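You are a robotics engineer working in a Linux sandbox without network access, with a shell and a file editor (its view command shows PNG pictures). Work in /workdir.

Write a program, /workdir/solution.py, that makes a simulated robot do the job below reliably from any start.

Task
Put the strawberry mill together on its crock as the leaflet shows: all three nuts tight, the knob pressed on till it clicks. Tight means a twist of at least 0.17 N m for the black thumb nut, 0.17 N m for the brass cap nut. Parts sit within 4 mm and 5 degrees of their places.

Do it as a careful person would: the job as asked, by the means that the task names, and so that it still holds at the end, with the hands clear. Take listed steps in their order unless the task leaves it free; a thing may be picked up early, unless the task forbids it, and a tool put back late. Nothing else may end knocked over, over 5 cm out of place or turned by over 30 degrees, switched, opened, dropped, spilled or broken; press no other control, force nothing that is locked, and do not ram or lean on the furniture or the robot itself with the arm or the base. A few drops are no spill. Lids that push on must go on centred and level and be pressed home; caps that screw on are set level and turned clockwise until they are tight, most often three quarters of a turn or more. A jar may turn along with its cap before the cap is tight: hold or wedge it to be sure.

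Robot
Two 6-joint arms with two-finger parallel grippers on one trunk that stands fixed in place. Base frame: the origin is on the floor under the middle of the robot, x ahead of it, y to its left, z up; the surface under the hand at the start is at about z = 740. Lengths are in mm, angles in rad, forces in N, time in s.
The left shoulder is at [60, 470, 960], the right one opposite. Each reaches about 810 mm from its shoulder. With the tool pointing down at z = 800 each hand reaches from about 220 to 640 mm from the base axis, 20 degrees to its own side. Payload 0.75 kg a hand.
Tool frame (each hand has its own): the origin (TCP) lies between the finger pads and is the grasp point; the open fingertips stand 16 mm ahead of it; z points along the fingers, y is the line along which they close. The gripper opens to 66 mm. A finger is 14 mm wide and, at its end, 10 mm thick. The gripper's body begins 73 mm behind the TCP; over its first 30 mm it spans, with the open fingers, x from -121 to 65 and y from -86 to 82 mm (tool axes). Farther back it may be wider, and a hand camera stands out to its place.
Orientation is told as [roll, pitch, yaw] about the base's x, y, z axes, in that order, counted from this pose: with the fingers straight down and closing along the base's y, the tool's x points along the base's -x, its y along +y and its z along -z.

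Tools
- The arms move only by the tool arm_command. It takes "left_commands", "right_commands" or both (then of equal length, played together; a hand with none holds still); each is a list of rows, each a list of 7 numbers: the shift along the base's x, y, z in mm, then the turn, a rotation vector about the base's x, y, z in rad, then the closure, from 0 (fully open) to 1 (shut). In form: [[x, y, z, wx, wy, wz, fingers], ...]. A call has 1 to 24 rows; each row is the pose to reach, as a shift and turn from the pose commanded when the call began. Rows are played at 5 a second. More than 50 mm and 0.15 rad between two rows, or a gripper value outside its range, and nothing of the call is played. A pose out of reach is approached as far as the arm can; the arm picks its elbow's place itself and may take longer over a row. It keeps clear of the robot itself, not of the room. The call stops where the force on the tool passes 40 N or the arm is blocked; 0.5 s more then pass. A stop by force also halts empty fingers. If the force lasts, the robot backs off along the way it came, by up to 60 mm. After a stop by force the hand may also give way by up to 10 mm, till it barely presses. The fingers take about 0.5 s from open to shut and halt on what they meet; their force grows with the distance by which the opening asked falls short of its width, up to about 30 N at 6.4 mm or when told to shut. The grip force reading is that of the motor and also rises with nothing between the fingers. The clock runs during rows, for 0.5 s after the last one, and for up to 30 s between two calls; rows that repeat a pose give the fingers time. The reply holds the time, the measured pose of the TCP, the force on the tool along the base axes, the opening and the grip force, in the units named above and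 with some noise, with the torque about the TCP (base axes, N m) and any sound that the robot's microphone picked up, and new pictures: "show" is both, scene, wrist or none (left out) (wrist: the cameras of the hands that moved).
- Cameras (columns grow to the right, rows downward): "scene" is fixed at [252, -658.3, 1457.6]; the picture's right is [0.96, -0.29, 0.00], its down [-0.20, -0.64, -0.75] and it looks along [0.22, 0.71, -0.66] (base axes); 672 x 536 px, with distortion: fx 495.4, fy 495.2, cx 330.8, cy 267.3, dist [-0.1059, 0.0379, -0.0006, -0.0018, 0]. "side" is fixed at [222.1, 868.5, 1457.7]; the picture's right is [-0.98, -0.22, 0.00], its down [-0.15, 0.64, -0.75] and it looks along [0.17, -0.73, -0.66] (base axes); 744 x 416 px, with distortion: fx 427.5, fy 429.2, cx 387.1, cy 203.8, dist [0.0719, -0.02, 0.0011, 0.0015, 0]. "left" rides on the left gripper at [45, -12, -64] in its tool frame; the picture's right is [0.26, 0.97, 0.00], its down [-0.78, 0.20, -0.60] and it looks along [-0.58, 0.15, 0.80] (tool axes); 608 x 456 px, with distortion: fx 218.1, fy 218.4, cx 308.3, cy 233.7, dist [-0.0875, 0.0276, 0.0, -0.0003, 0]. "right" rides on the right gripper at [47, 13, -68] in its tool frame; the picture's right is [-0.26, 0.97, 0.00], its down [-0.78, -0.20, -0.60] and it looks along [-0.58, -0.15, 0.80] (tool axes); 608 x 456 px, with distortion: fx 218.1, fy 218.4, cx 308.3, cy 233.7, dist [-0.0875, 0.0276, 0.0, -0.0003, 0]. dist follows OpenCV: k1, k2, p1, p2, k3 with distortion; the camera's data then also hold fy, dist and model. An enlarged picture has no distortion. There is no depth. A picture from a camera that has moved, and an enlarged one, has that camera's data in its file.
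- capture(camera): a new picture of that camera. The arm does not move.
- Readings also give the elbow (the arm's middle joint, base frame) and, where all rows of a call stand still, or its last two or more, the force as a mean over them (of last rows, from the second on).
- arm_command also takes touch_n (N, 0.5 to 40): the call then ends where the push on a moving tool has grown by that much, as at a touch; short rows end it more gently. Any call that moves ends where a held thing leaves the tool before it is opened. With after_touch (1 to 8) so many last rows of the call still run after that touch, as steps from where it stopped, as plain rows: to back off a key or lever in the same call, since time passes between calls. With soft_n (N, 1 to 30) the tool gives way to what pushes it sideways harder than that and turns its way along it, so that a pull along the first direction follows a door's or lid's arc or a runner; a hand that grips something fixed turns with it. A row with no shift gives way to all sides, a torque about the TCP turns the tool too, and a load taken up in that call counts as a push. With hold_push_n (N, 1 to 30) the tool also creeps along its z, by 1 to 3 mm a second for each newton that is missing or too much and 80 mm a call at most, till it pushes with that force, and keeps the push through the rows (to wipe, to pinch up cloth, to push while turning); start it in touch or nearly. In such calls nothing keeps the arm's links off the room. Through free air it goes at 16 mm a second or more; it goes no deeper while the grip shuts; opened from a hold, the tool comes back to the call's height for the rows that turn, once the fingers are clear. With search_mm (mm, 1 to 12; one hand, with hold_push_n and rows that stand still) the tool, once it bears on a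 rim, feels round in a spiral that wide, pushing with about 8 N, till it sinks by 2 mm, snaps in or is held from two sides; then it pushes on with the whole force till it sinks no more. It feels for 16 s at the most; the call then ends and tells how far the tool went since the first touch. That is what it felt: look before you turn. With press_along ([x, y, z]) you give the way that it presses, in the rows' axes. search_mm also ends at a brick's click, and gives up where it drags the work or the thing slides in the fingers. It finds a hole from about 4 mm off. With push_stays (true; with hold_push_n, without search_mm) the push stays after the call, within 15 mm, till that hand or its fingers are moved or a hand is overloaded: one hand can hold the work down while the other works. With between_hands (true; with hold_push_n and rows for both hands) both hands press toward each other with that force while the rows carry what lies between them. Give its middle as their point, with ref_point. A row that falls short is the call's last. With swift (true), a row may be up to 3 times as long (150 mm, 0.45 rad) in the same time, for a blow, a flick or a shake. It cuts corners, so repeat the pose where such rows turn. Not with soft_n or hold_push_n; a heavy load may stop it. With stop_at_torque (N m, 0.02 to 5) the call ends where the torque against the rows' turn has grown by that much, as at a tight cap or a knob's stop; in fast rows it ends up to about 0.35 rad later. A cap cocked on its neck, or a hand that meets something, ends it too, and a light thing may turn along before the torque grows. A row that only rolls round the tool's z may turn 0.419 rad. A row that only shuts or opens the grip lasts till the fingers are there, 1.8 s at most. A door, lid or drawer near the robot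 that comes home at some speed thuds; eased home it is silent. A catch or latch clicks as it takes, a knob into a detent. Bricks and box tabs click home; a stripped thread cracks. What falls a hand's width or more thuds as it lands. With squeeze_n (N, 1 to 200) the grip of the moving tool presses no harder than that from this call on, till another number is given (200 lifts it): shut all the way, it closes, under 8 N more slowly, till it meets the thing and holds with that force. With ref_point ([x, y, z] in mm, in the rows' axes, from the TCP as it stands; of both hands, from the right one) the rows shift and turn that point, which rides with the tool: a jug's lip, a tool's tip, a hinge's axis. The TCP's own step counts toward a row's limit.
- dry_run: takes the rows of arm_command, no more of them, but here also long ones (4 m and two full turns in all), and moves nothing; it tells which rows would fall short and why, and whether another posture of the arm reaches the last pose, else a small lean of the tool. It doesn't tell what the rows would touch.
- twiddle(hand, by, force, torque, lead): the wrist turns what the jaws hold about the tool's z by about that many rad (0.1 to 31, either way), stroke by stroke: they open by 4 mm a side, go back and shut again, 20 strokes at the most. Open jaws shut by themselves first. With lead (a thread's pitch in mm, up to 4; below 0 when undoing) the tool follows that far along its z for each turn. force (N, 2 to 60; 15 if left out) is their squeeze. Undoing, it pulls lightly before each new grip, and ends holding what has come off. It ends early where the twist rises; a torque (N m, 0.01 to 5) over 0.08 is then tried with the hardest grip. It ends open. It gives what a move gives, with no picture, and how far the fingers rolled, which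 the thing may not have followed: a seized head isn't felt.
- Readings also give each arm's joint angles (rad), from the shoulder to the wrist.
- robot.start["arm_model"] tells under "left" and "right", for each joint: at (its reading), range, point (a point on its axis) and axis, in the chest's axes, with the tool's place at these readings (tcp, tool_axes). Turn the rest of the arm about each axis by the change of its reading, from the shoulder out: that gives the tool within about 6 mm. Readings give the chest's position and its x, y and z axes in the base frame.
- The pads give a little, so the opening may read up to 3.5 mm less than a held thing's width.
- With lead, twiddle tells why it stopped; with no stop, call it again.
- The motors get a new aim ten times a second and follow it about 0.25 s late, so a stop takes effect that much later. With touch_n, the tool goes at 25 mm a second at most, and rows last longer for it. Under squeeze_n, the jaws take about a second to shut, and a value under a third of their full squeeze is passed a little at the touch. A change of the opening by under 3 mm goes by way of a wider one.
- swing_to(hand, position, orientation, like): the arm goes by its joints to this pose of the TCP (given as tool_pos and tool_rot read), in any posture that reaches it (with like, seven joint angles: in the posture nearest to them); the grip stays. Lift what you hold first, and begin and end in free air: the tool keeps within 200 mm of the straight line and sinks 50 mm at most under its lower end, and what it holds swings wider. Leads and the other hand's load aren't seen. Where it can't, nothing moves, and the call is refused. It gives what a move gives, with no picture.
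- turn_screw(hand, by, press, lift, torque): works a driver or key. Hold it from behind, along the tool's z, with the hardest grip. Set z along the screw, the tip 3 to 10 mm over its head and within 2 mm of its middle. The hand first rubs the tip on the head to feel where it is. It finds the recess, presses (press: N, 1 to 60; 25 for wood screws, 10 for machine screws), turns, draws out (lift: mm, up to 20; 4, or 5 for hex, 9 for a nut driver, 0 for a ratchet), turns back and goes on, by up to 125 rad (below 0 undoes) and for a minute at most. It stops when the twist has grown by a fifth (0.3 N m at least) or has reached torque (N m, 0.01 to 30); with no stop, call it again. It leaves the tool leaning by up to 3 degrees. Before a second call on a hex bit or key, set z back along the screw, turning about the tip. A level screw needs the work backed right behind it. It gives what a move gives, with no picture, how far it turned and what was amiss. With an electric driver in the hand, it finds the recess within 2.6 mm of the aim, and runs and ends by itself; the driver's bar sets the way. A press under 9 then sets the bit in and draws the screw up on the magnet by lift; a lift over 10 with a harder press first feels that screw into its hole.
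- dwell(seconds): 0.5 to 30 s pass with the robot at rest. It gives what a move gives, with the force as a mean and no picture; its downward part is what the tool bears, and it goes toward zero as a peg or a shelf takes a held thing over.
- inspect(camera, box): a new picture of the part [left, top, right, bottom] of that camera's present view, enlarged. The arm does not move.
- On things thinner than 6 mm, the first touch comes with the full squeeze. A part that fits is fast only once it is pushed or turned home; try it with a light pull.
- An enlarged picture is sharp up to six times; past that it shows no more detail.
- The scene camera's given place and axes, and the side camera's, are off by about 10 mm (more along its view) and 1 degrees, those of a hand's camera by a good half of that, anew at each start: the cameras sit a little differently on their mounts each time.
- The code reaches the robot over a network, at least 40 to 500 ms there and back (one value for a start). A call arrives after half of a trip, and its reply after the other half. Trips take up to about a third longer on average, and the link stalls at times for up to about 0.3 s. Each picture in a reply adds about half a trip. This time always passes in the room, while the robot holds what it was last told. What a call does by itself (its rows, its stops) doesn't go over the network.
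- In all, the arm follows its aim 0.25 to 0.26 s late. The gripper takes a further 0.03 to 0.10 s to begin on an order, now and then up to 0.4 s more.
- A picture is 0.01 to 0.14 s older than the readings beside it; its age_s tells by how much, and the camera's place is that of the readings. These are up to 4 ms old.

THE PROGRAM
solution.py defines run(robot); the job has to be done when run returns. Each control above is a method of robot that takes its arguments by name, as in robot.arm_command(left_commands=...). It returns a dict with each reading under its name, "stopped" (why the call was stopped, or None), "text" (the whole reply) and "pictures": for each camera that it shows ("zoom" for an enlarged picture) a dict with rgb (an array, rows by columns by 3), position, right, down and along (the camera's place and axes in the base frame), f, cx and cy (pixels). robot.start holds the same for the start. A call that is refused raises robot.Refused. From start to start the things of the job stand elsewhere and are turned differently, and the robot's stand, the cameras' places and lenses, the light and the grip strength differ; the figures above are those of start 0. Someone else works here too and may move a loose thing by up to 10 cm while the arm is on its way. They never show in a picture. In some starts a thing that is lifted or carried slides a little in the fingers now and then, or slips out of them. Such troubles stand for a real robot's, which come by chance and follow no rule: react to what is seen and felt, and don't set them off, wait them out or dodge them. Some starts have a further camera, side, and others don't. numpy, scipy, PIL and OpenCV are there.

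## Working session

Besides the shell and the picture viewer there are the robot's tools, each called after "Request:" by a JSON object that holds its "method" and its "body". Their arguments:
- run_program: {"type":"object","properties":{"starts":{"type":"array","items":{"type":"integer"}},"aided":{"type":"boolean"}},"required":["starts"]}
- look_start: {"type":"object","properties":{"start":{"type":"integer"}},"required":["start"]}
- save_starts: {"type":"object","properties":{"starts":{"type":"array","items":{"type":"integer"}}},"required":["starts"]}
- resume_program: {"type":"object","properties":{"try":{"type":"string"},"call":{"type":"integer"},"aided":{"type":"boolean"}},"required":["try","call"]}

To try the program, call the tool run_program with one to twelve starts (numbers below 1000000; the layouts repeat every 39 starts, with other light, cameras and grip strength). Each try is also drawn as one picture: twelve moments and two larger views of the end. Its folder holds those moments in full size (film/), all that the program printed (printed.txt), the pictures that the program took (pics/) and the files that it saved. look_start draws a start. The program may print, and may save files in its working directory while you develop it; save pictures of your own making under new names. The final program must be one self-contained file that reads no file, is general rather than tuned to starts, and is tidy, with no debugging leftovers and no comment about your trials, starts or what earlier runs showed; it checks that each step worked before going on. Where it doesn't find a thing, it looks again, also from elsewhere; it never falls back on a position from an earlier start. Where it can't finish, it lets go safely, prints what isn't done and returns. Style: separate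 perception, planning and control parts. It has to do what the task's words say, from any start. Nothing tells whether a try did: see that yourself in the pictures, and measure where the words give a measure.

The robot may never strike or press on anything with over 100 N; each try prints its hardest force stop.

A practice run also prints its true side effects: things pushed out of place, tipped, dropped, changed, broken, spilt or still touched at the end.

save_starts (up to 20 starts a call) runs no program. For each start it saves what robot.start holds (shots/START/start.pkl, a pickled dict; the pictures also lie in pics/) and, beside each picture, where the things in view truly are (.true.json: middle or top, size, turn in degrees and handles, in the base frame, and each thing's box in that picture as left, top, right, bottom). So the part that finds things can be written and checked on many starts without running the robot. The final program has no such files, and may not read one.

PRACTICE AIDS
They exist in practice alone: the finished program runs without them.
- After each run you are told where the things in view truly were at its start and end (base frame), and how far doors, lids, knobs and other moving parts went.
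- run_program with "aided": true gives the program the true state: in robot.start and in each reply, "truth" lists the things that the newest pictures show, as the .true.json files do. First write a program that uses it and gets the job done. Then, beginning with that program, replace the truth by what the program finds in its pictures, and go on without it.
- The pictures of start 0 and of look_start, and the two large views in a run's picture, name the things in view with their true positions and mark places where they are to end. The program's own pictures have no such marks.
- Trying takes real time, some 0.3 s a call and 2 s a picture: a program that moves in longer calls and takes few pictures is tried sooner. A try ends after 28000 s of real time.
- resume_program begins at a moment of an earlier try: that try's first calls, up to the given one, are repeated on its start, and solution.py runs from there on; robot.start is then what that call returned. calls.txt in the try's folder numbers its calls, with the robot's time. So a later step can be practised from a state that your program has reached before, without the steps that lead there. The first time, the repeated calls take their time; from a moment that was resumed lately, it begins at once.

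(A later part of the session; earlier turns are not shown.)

Request:
{"method": "run_program", "body": {"starts": [0], "aided": true}}

```text
start 0: the program ran to its end; ended at 8 s after 10 calls; force stops 0; side effects: none; picture: runs/004_start0/film.png
truly, at the start (base frame, mm): stoneware crock middle [507.0, 45.0, 795.0], turned 165.0 degrees; mill hopper middle [552.0, 467.0, 775.0], turned -95.0 degrees; sieve disc middle [369.0, 451.0, 754.0], turned 96.0 degrees; mill paddle middle [322.0, 53.0, 773.0], turned -3.0 degrees; red bridge bar middle [434.0, -213.0, 759.0], turned -1.0 degrees; mill crank middle [425.0, -318.0, 757.0], turned -93.0 degrees; black thumb nut middle [344.0, -103.0, 747.0], turned -62.0 degrees; black thumb nut middle [404.0, -167.0, 751.0], turned 153.0 degrees; brass cap nut middle [337.0, -21.0, 748.0], turned 6.0 degrees; red crank knob middle [462.0, -93.0, 757.0], turned -96.0 degrees; yellow hopper tray middle [459.0, 405.0, 749.0], turned -84.0 degrees; yellow crank tray middle [433.0, -263.0, 748.0], turned -91.0 degrees
truly, at the end (base frame, mm): stoneware crock middle [507.0, 45.0, 795.0], turned 165.0 degrees; mill hopper middle [552.0, 467.0, 775.0], turned -95.0 degrees; sieve disc middle [369.0, 451.0, 754.0], turned 96.0 degrees; mill paddle middle [322.0, 53.0, 773.0], turned -3.0 degrees; red bridge bar middle [434.0, -213.0, 759.0], turned -1.0 degrees; mill crank middle [425.0, -318.0, 757.0], turned -93.0 degrees; black thumb nut middle [344.0, -103.0, 747.0], turned -62.0 degrees; black thumb nut middle [404.0, -167.0, 751.0], turned 153.0 degrees; brass cap nut middle [337.0, -21.0, 748.0], turned 6.0 degrees; red crank knob middle [462.0, -93.0, 757.0], turned -96.0 degrees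; yellow hopper tray middle [459.0, 405.0, 749.0], turned -84.0 degrees; yellow crank tray middle [433.0, -263.0, 748.0], turned -91.0 degrees
.0, 'cy': -568.8, 'age_s': 0.051} 5.52 times; it has an f, cx and cy of its own
leaf_b (454, 608, 3) {'position': array([ 220.5,  -97.8, 1142.8]), 'right': array([ 0.2525,  0.9675, -0.0152]), 'down': array([ 0.7833, -0.1952,  0.5901]), 'along': array([ 0.5679, -0.1609, -0.8072]), 'f': 1167.8, 'cx': -507.6, 'cy': -553.6, 'age_s': 0.031} 5.35 times; it has an f, cx and cy of its own
leaf_c (454, 608, 3) {'position': array([ 220.5,  -97.8, 1142.8]), 'right': array([ 0.2525,  0.9675, -0.0154]), 'down': array([ 0.7834, -0.1951,  0.5901]), 'along': array([ 0.5678, -0.1611, -0.8073]), 'f': 1243.3, 'cx': -55.6, 'cy': -188.9, 'age_s': 0.041} 5.70 times; it has an f, cx and cy of its own
leaf_d (454, 608, 3) {'position': array([ 220.5,  -97.9, 1142.7]), 'right': array([ 0.2525,  0.9675, -0.0156]), 'down': array([ 0.7834, -0.195 ,  0.5901]), 'along': array([ 0.5678, -0.1612, -0.8073]), 'f': 1163.2, 'cx': -497.6, 'cy': -171.5, 'age_s': 0.025} 5.33 times; it has an f, cx and cy of its own
crock (538, 672, 3) {'position': array([ 252. , -658.3, 1457.6]), 'right': array([ 0.9556, -0.2946,  0.    ]), 'down': array([-0.1957, -0.635 , -0.7473]), 'along': array([ 0.2201,  0.7142, -0.6645]), 'f': 2793.0, 'cx': 269.2, 'cy': 239.0, 'age_s': 0.091} 5.64 times; it has an f, cx and cy of its own
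paddle (538, 672, 3) {'position': array([ 252. , -658.3, 1457.6]), 'right': array([ 0.9556, -0.2946,  0.    ]), 'down': array([-0.1957, -0.635 , -0.7473]), 'along': array([ 0.2201,  0.7142, -0.6645]), 'f': 4057.1, 'cx': 960.0, 'cy': -104.2, 'age_s': 0.118} 8.19 times; it has an f, cx and cy of its own
crank (538, 672, 3) {'position': array([ 252. , -658.3, 1457.6]), 'right': array([ 0.9556, -0.2946,  0.    ]), 'down': array([-0.1957, -0.635 , -0.7473]), 'along': array([ 0.2201,  0.7142, -0.6645]), 'f': 2688.2, 'cx': 3.7, 'cy': -801.4, 'age_s': 0.087} 5.43 times; it has an f, cx and cy of its own
hopper (417, 744, 3) {'position': array([ 222.1,  868.5, 1457.7]), 'right': array([-0.9753, -0.2207,  0.    ]), 'down': array([-0.1452,  0.6416, -0.7531]), 'along': array([ 0.1662, -0.7346, -0.6579]), 'f': 1649.0, 'cx': 875.9, 'cy': -213.2, 'age_s': 0.125} 3.86 times; it has an f, cx and cy of its own
sieve (417, 744, 3) {'position': array([ 222.1,  868.5, 1457.7]), 'right': array([-0.9753, -0.2207,  0.    ]), 'down': array([-0.1452,  0.6416, -0.7531]), 'along': array([ 0.1662, -0.7346, -0.6579]), 'f': 2021.4, 'cx': 499.7, 'cy': -334.3, 'age_s': 0.092} 4.73 times; it has an f, cx and cy of its own
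```

```bash
cd /workdir; ls -R runs/004_start0 | head -70; cat runs/004_start0/calls.txt
```

```text
runs/004_start0:
calls.txt
crank.png
crock.png
film
film.png
hopper.png
leaf.png
leaf_a.png
leaf_b.png
leaf_c.png
leaf_d.png
paddle.png
pics
printed.txt
sieve.png
solution.py

runs/004_start0/film:
00_0s.png
01_0s.png
02_0s.png
03_6s.png
04_6s.png
05_6s.png
06_6s.png
07_6s.png
08_6s.png
09_8s.png
10_8s.png
11_8s.png

runs/004_start0/pics:
000_left.json
000_left.png
000_right.json
000_right.png
000_scene.json
000_scene.png
000_side.json
000_side.png
001_zoom.json
001_zoom.png
002_zoom.json
002_zoom.png
003_zoom.json
003_zoom.png
004_zoom.json
004_zoom.png
005_zoom.json
005_zoom.png
006_zoom.json
006_zoom.png
007_zoom.json
007_zoom.png
008_zoom.json
008_zoom.png
010_zoom.json
010_zoom.png
011_zoom.json
011_zoom.png
1 0.3 s inspect
2 1.0 s inspect
3 1.8 s inspect
4 2.5 s inspect
5 3.3 s inspect
6 4.0 s inspect
7 4.8 s inspect
8 5.7 s inspect
9 6.5 s inspect
10 7.2 s inspect
```

```bash
cd /workdir; cat > dev/mont.py <<'E'
import sys
from PIL import Image, ImageDraw
# usage: mont.py out cols scale files...
out,cols,sc=sys.argv[1],int(sys.argv[2]),float(sys.argv[3])
ims=[]
for f in sys.argv[4:]:
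    rot=f.endswith('@r')
    if rot: f=f[:-2]
    im=Image.open(f).convert('RGB')
    if rot: im=im.rotate(180)
    im=im.resize((int(im.width*sc),int(im.height*sc)),Image.LANCZOS)
    ImageDraw.Draw(im).text((3,3),f.split('/')[-1],fill=(0,255,0))
    ims.append(im)
w=max(i.width for i in ims);h=max(i.height for i in ims)
W=Image.new('RGB',(w*cols,h*((len(ims)+cols-1)//cols)))
for k,i in enumerate(ims): W.paste(i,((k%cols)*w,(k//cols)*h))
W.save(out)
E
R=runs/004_start0; python3 dev/mont.py view/a.png 2 1.3 $R/leaf_b.png@r $R/leaf_a.png@r $R/leaf_d.png@r $R/leaf_c.png@r;  python3 dev/mont.py view/b.png 3 1 $R/crock.png $R/paddle.png $R/crank.png $R/hopper.png $R/sieve.png $R/leaf.png@r
```

```text
(no output)
```

View /workdir/view/a.png

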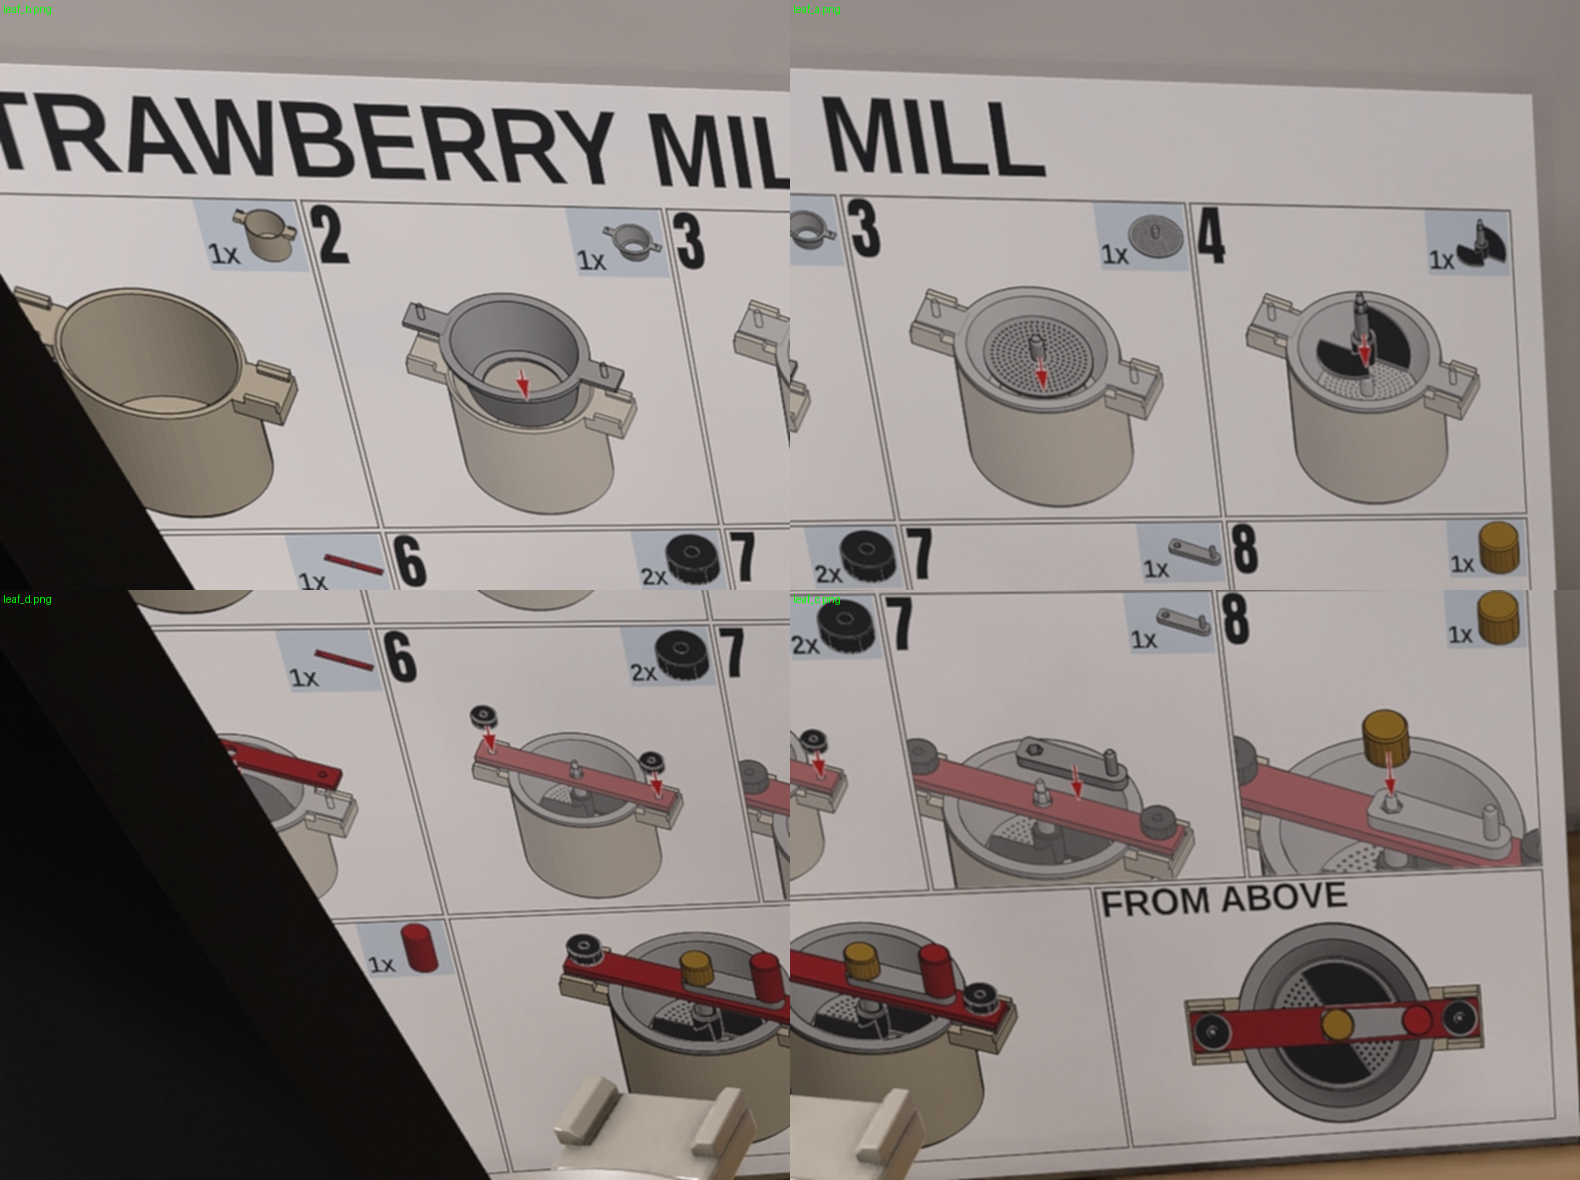

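View /workdir/view/b.png

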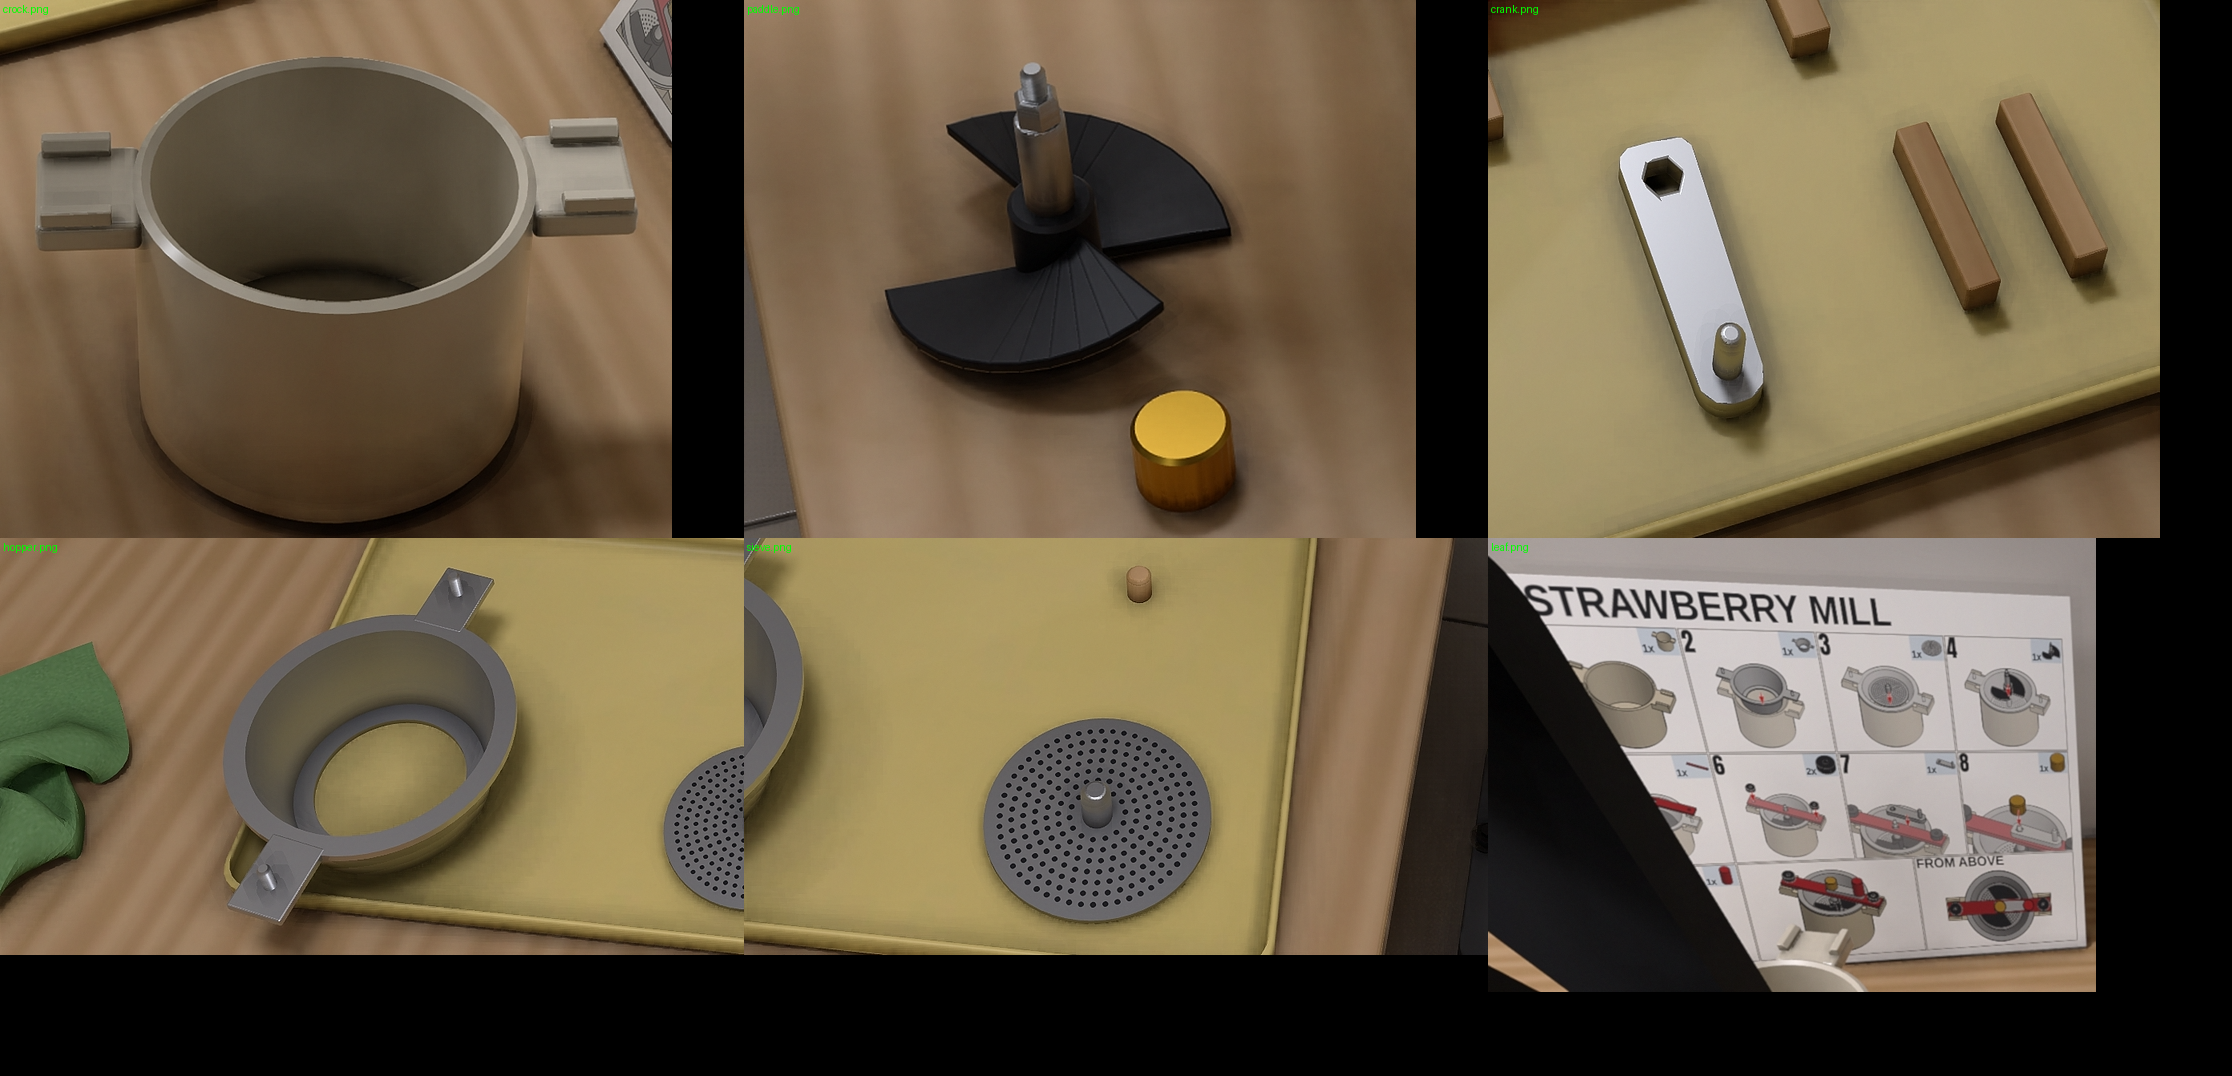

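```bash
cd /workdir; cat > dev/truth.py <<'E'
import json,glob,pickle
import numpy as np
def things(s):
    T={}
    for f in sorted(glob.glob(f'/workdir/shots/{s}/pics/*.true.json')):
        for t in json.load(open(f))['things']:
            T[(t['name'],tuple(t['centre']))]=t
    return list(T.values())
E
python3 - <<'E'
import sys; sys.path.insert(0,'dev')
from truth import *
import matplotlib
E
python3 - <<'E'
import sys; sys.path.insert(0,'/workdir/dev')
from truth import *
short={'stoneware crock':'CR','mill hopper':'ho','sieve disc':'si','mill paddle':'pa','red bridge bar':'bar','mill crank':'ck','black thumb nut':'n','brass cap nut':'cap','red crank knob':'kn'}
for s in range(28):
    o=f'{s:2d} '
    for t in things(s):
        if t['name'] in short:
            x,y,z=t['centre']; dl=np.hypot(x-60,y-470); dr=np.hypot(x-60,y+470)
            n=short[t['name']]
            if n=='CR': o+=f"CR({x:.0f},{y:.0f}) y{t['yaw']:.0f} L{dl:.0f} R{dr:.0f} | "
            else: o+=f"{n} {'L' if dl<dr else 'R'}{min(dl,dr):.0f}"+(f"/t{t['tilt']}" if t['tilt'] else '')+' '
    print(o)
E
```

```text
 0 CR(507,45) y165 L617 R682 | ho L492 si L310 pa L492 bar R454 ck R395 n R464 n R458 cap R528 kn R551 
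 1 CR(573,48) y-13 L664 R729 | ho L553 si L381 pa R535 bar R494 ck R577/t13 n R402 n R297 cap R653 kn R387 
 2 CR(545,156) y105 L578 R792 | ho L473 si L311 pa L344 bar R541 ck R370/t19 n R371 n R395 cap L536 kn R634 
 3 CR(402,-48) y46 L621 R543 | ho L458 si L295 pa L499 bar R450 ck R486/t11 n R438 n R350 cap R624 kn R582 
 4 CR(504,98) y93 L579 R721 | ho L465 si L301 pa L330 bar R476 ck R476 n R605 n R436 cap R252 kn R551 
 5 CR(421,132) y130 L495 R702 | ho L463 si L330 pa L265 bar R501 ck R535/t20 n R560 n R481 cap R274 kn R482 
 6 CR(505,-32) y-122 L671 R624 | ho L554 si L364 pa L435 bar R475 ck R502/t21 n R569 n R370 cap R299 kn R685 
 7 CR(472,14) y94 L615 R636 | ho L606 si L413 pa L437 bar R561 ck L724 n R535 n R699 cap R398 kn R357 
 8 CR(548,-36) y-29 L703 R653 | ho L589 si L426 pa L433 bar R522 ck R384/t10 n R388 n R565 cap R469 kn R518 
 9 CR(424,68) y160 L542 R650 | ho L517 si L357 pa L709 bar R480 ck R353 n R561 n R491 cap R594 kn R383 
10 CR(557,0) y-1 L684 R684 | ho L655 si L485 pa L510 bar R571 ck R591/t41 n R497 n R444 cap R472 kn R662 
11 CR(505,28) y89 L627 R668 | ho L531 si L343 pa L371 bar R518 ck R706 n R497 n R497 cap R450 kn R544 
12 CR(369,162) y-92 L436 R703 | ho L459 si L636 pa L290/t3 bar R505 ck R431/t18 n R315 n R628 cap R433 kn R550 
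13 CR(493,13) y145 L630 R649 | ho L478 si L321 pa L357 bar R450 ck R298 n R427 n R468 cap R601 kn R458 
14 CR(556,-97) y0 L753 R621 | ho L601 si L411 pa L519 bar R522 ck R426 n R506 n R721 cap R428 kn R693 
15 CR(365,-41) y174 L595 R526 | ho L529 si L336 pa L473 bar R444 ck R599/t20 n R658 n R412 cap R302 kn R460 
16 CR(608,-47) y-167 L753 R692 | ho L595 si L427 pa L477 bar R522 ck R344 n R415 n R415 cap R628 kn R452 
17 CR(546,35) y16 L652 R701 | ho L574 si L418 pa L429 bar R540 ck R343/t12 n R532 n R494 cap R686 kn R499 
18 CR(430,160) y-23 L483 R731 | ho L475 si L285 pa L307 bar R512 ck R579/t17 n R484 n R602 cap R376 kn R428 
19 CR(463,19) y-179 L605 R634 | ho L512 si L347 pa L665 bar R505 ck R274 n R448 n R432 cap R371 kn R485 
20 CR(556,-18) y-165 L696 R671 | ho L614 si L450 pa L492 bar R522 ck R584/t17 n R422 n R353 cap R344 kn R713 
21 CR(374,60) y94 L516 R616 | ho L470 si L593 pa L434 bar R505 ck R382 n R414 n R371 cap R640 kn R317 
22 CR(458,56) y-56 L574 R660 | ho L468 si L307 pa L335 bar R483 ck R410/t10 n R505 n R341 cap R600 kn R418 
23 CR(517,172) y28 L546 R788 | ho L522 si L354 pa L348 bar R545 ck R326 n R645 n R401 cap R366 kn R427 
24 CR(480,36) y11 L604 R658 | ho L575 si L426 pa L492 bar R522 ck R701 n R551 n R588 cap R461 kn R531 
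25 CR(559,-9) y-8 L692 R679 | ho L537 si L345 pa L489 bar R494 ck R352/t18 n R592 n R331 cap R509 kn R497 
26 CR(529,15) y2 L653 R675 | ho L542 si L346 pa L397 bar R494 ck R308/t16 n L573 n R448 cap R514 kn R378 
27 CR(396,-44) y143 L614 R543 | ho L469 si L315 pa L344/t1 bar R450 ck R682 n R481 n R382 cap R526 kn R366 Traceback (most recent call last):
  File "<stdin>", line 3, in <module>
ModuleNotFoundError: No module named 'matplotlib'
```

```bash
cd /workdir; cat > dev/plan.py <<'E'
import sys; sys.path.insert(0,'/workdir/dev')
from truth import *
import cv2
col={'stoneware crock':(200,220,230),'mill hopper':(130,130,130),'sieve disc':(170,170,170),'mill paddle':(30,30,30),'red bridge bar':(0,0,220),'mill crank':(255,120,0),'black thumb nut':(0,0,0),'brass cap nut':(0,160,255),'red crank knob':(200,0,200),'yellow hopper tray':(120,230,230),'yellow crank tray':(120,230,230),'mill leaflet':(0,200,0)}
sc=0.36
tiles=[]
for s in range(28):
    im=np.full((int(640*sc),int(1400*sc),3),255,np.uint8)
    P=lambda x,y:(int((750-y)*sc),int((820-x)*sc))
    for sy in (470,-470): cv2.circle(im,P(60,sy),int(590*sc),(0,180,0),1)
    for t in sorted(things(s),key=lambda t:'tray' not in t['name']):
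        x,y,z=t['centre'];a=np.radians(t['yaw']);L,W,_=t['size']
        if t['name'] not in col: print(t['name']); continue
        if t['name'] in('stoneware crock','mill hopper'):
            cv2.circle(im,P(x,y),int(68*sc),col[t['name']],-1); W=36
        if abs(L-W)<1: cv2.circle(im,P(x,y),int(L/2*sc),col[t['name']],-1); continue
        pts=[P(x+u*L/2*np.cos(a)-v*W/2*np.sin(a),y+u*L/2*np.sin(a)+v*W/2*np.cos(a)) for u,v in((1,1),(1,-1),(-1,-1),(-1,1))]
        cv2.fillPoly(im,[np.array(pts)],col[t['name']])
    cv2.putText(im,str(s),(5,20),0,0.7,(0,0,0),2); cv2.rectangle(im,(0,0),(im.shape[1]-1,im.shape[0]-1),(0,0,0))
    tiles.append(im)
cv2.imwrite('/workdir/view/a.png',np.vstack([np.hstack(tiles[i:i+4]) for i in range(0,28,4)]))
E
python3 dev/plan.py
```

```text
Traceback (most recent call last):
  File "/workdir/dev/plan.py", line 12, in <module>
    x,y,z=t['centre'];a=np.radians(t['yaw']);L,W,_=t['size']
                                   ~^^^^^^^
KeyError: 'yaw'
```

View /workdir/view/a.png

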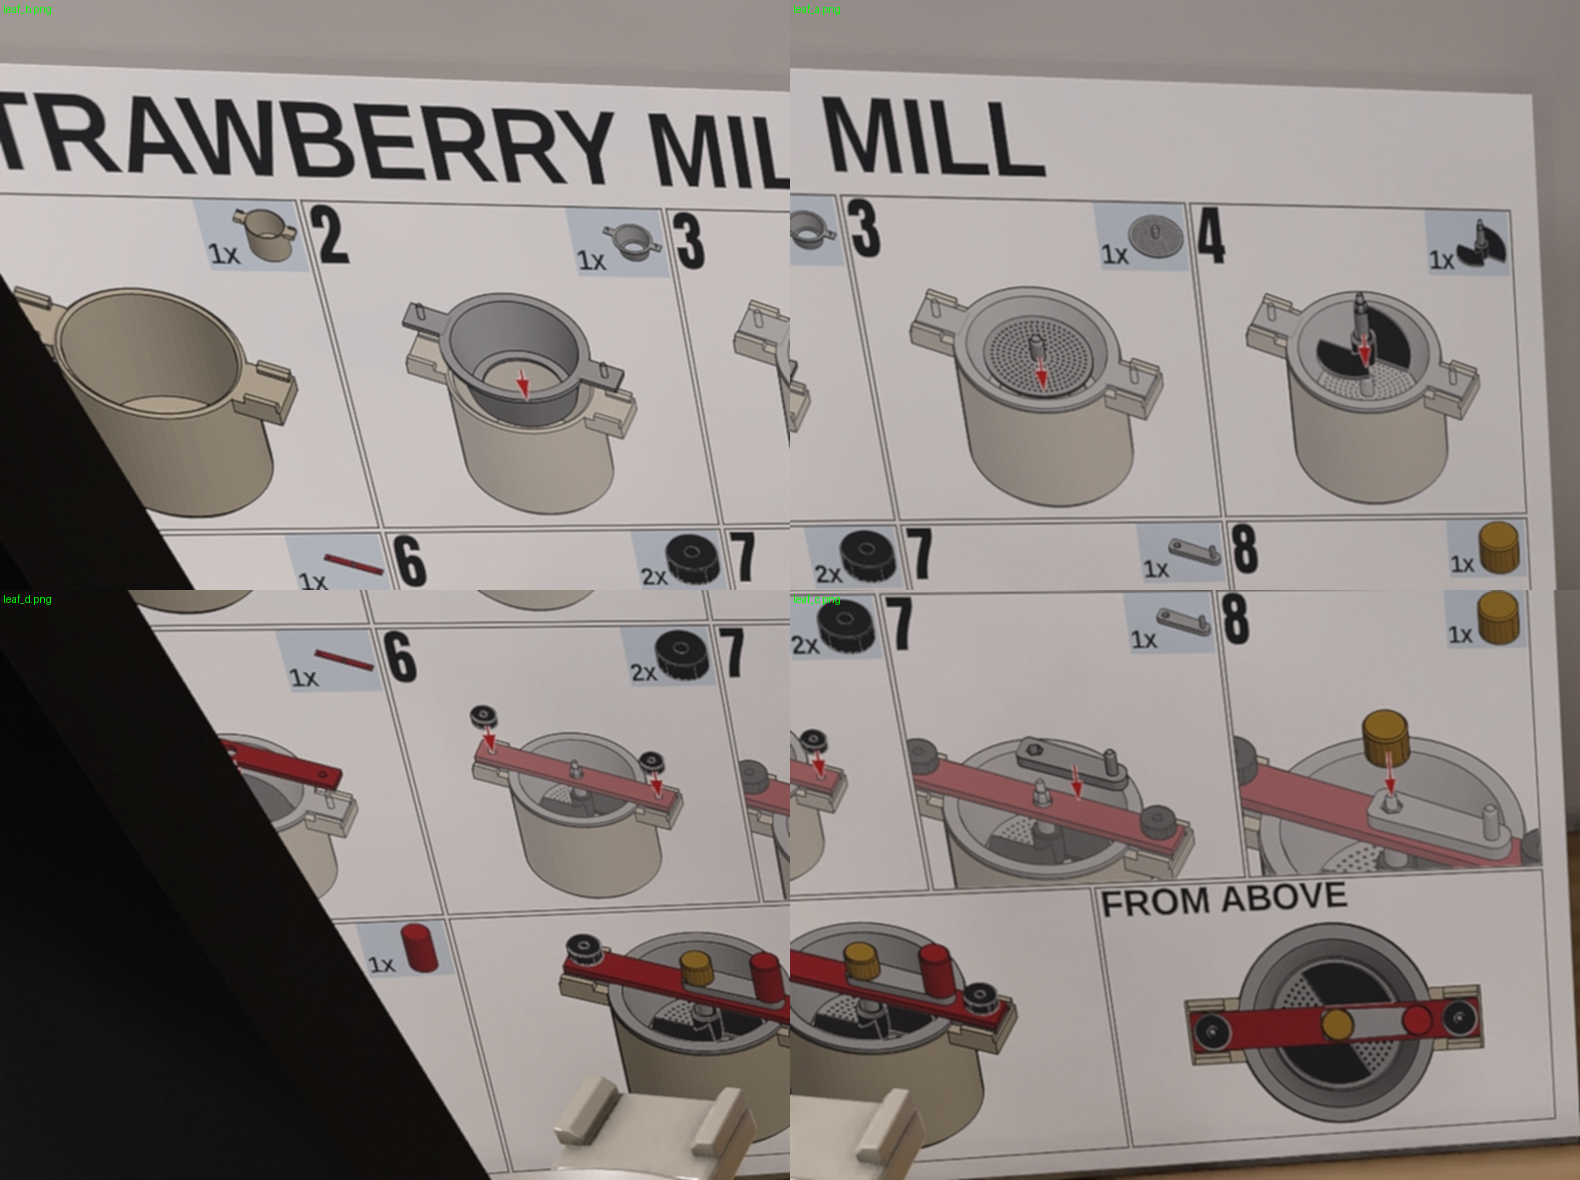

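```bash
cd /workdir; python3 - <<'E'
import sys; sys.path.insert(0,'/workdir/dev')
from truth import *
for s in range(28):
    for t in things(s):
        if 'yaw' not in t: print(s,t)
E
sed -i "s/np.radians(t\['yaw'\])/np.radians(t.get('yaw',0))/" dev/plan.py; python3 dev/plan.py
```

```text
14 {'name': 'teal t-shirt', 'centre': [614.0, 780.0, 742.0], 'corners': [[499.0, 1032.0, 743.0], [499.0, 528.0, 743.0], [845.0, 614.0, 742.0], [845.0, 947.0, 742.0]], 'top_z': 748.0, 'box': [240, -13, 390, 61]}Traceback (most recent call last):
  File "/workdir/dev/plan.py", line 12, in <module>
    x,y,z=t['centre'];a=np.radians(t.get('yaw',0));L,W,_=t['size']
                                                         ~^^^^^^^^
KeyError: 'size'
```

View /workdir/view/a.png

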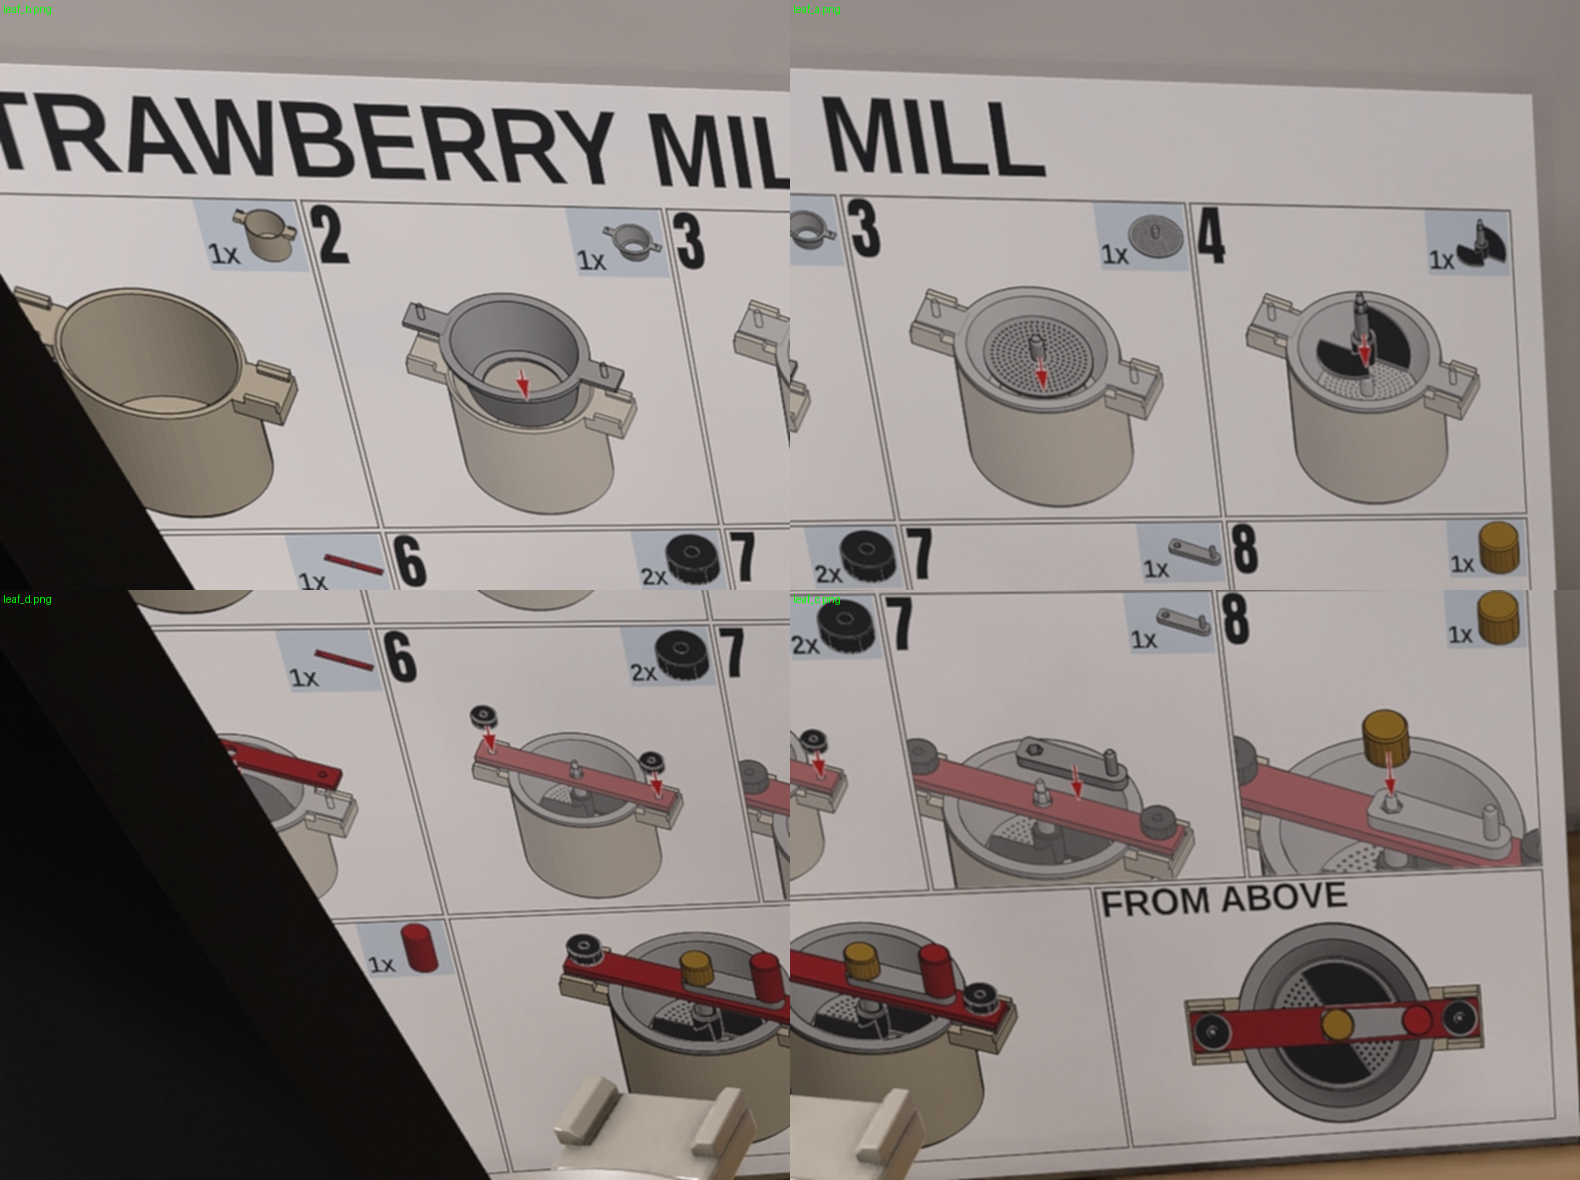

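```bash
cd /workdir; sed -i "s/T\[(t\['name'\],tuple(t\['centre'\]))\]=t/if 'size' in t: T[(t['name'],tuple(t['centre']))]=t/" dev/truth.py; rm view/a.png; python3 dev/plan.py; ls view
```

```text
a.png
b.png
m0.png
m1.png
```

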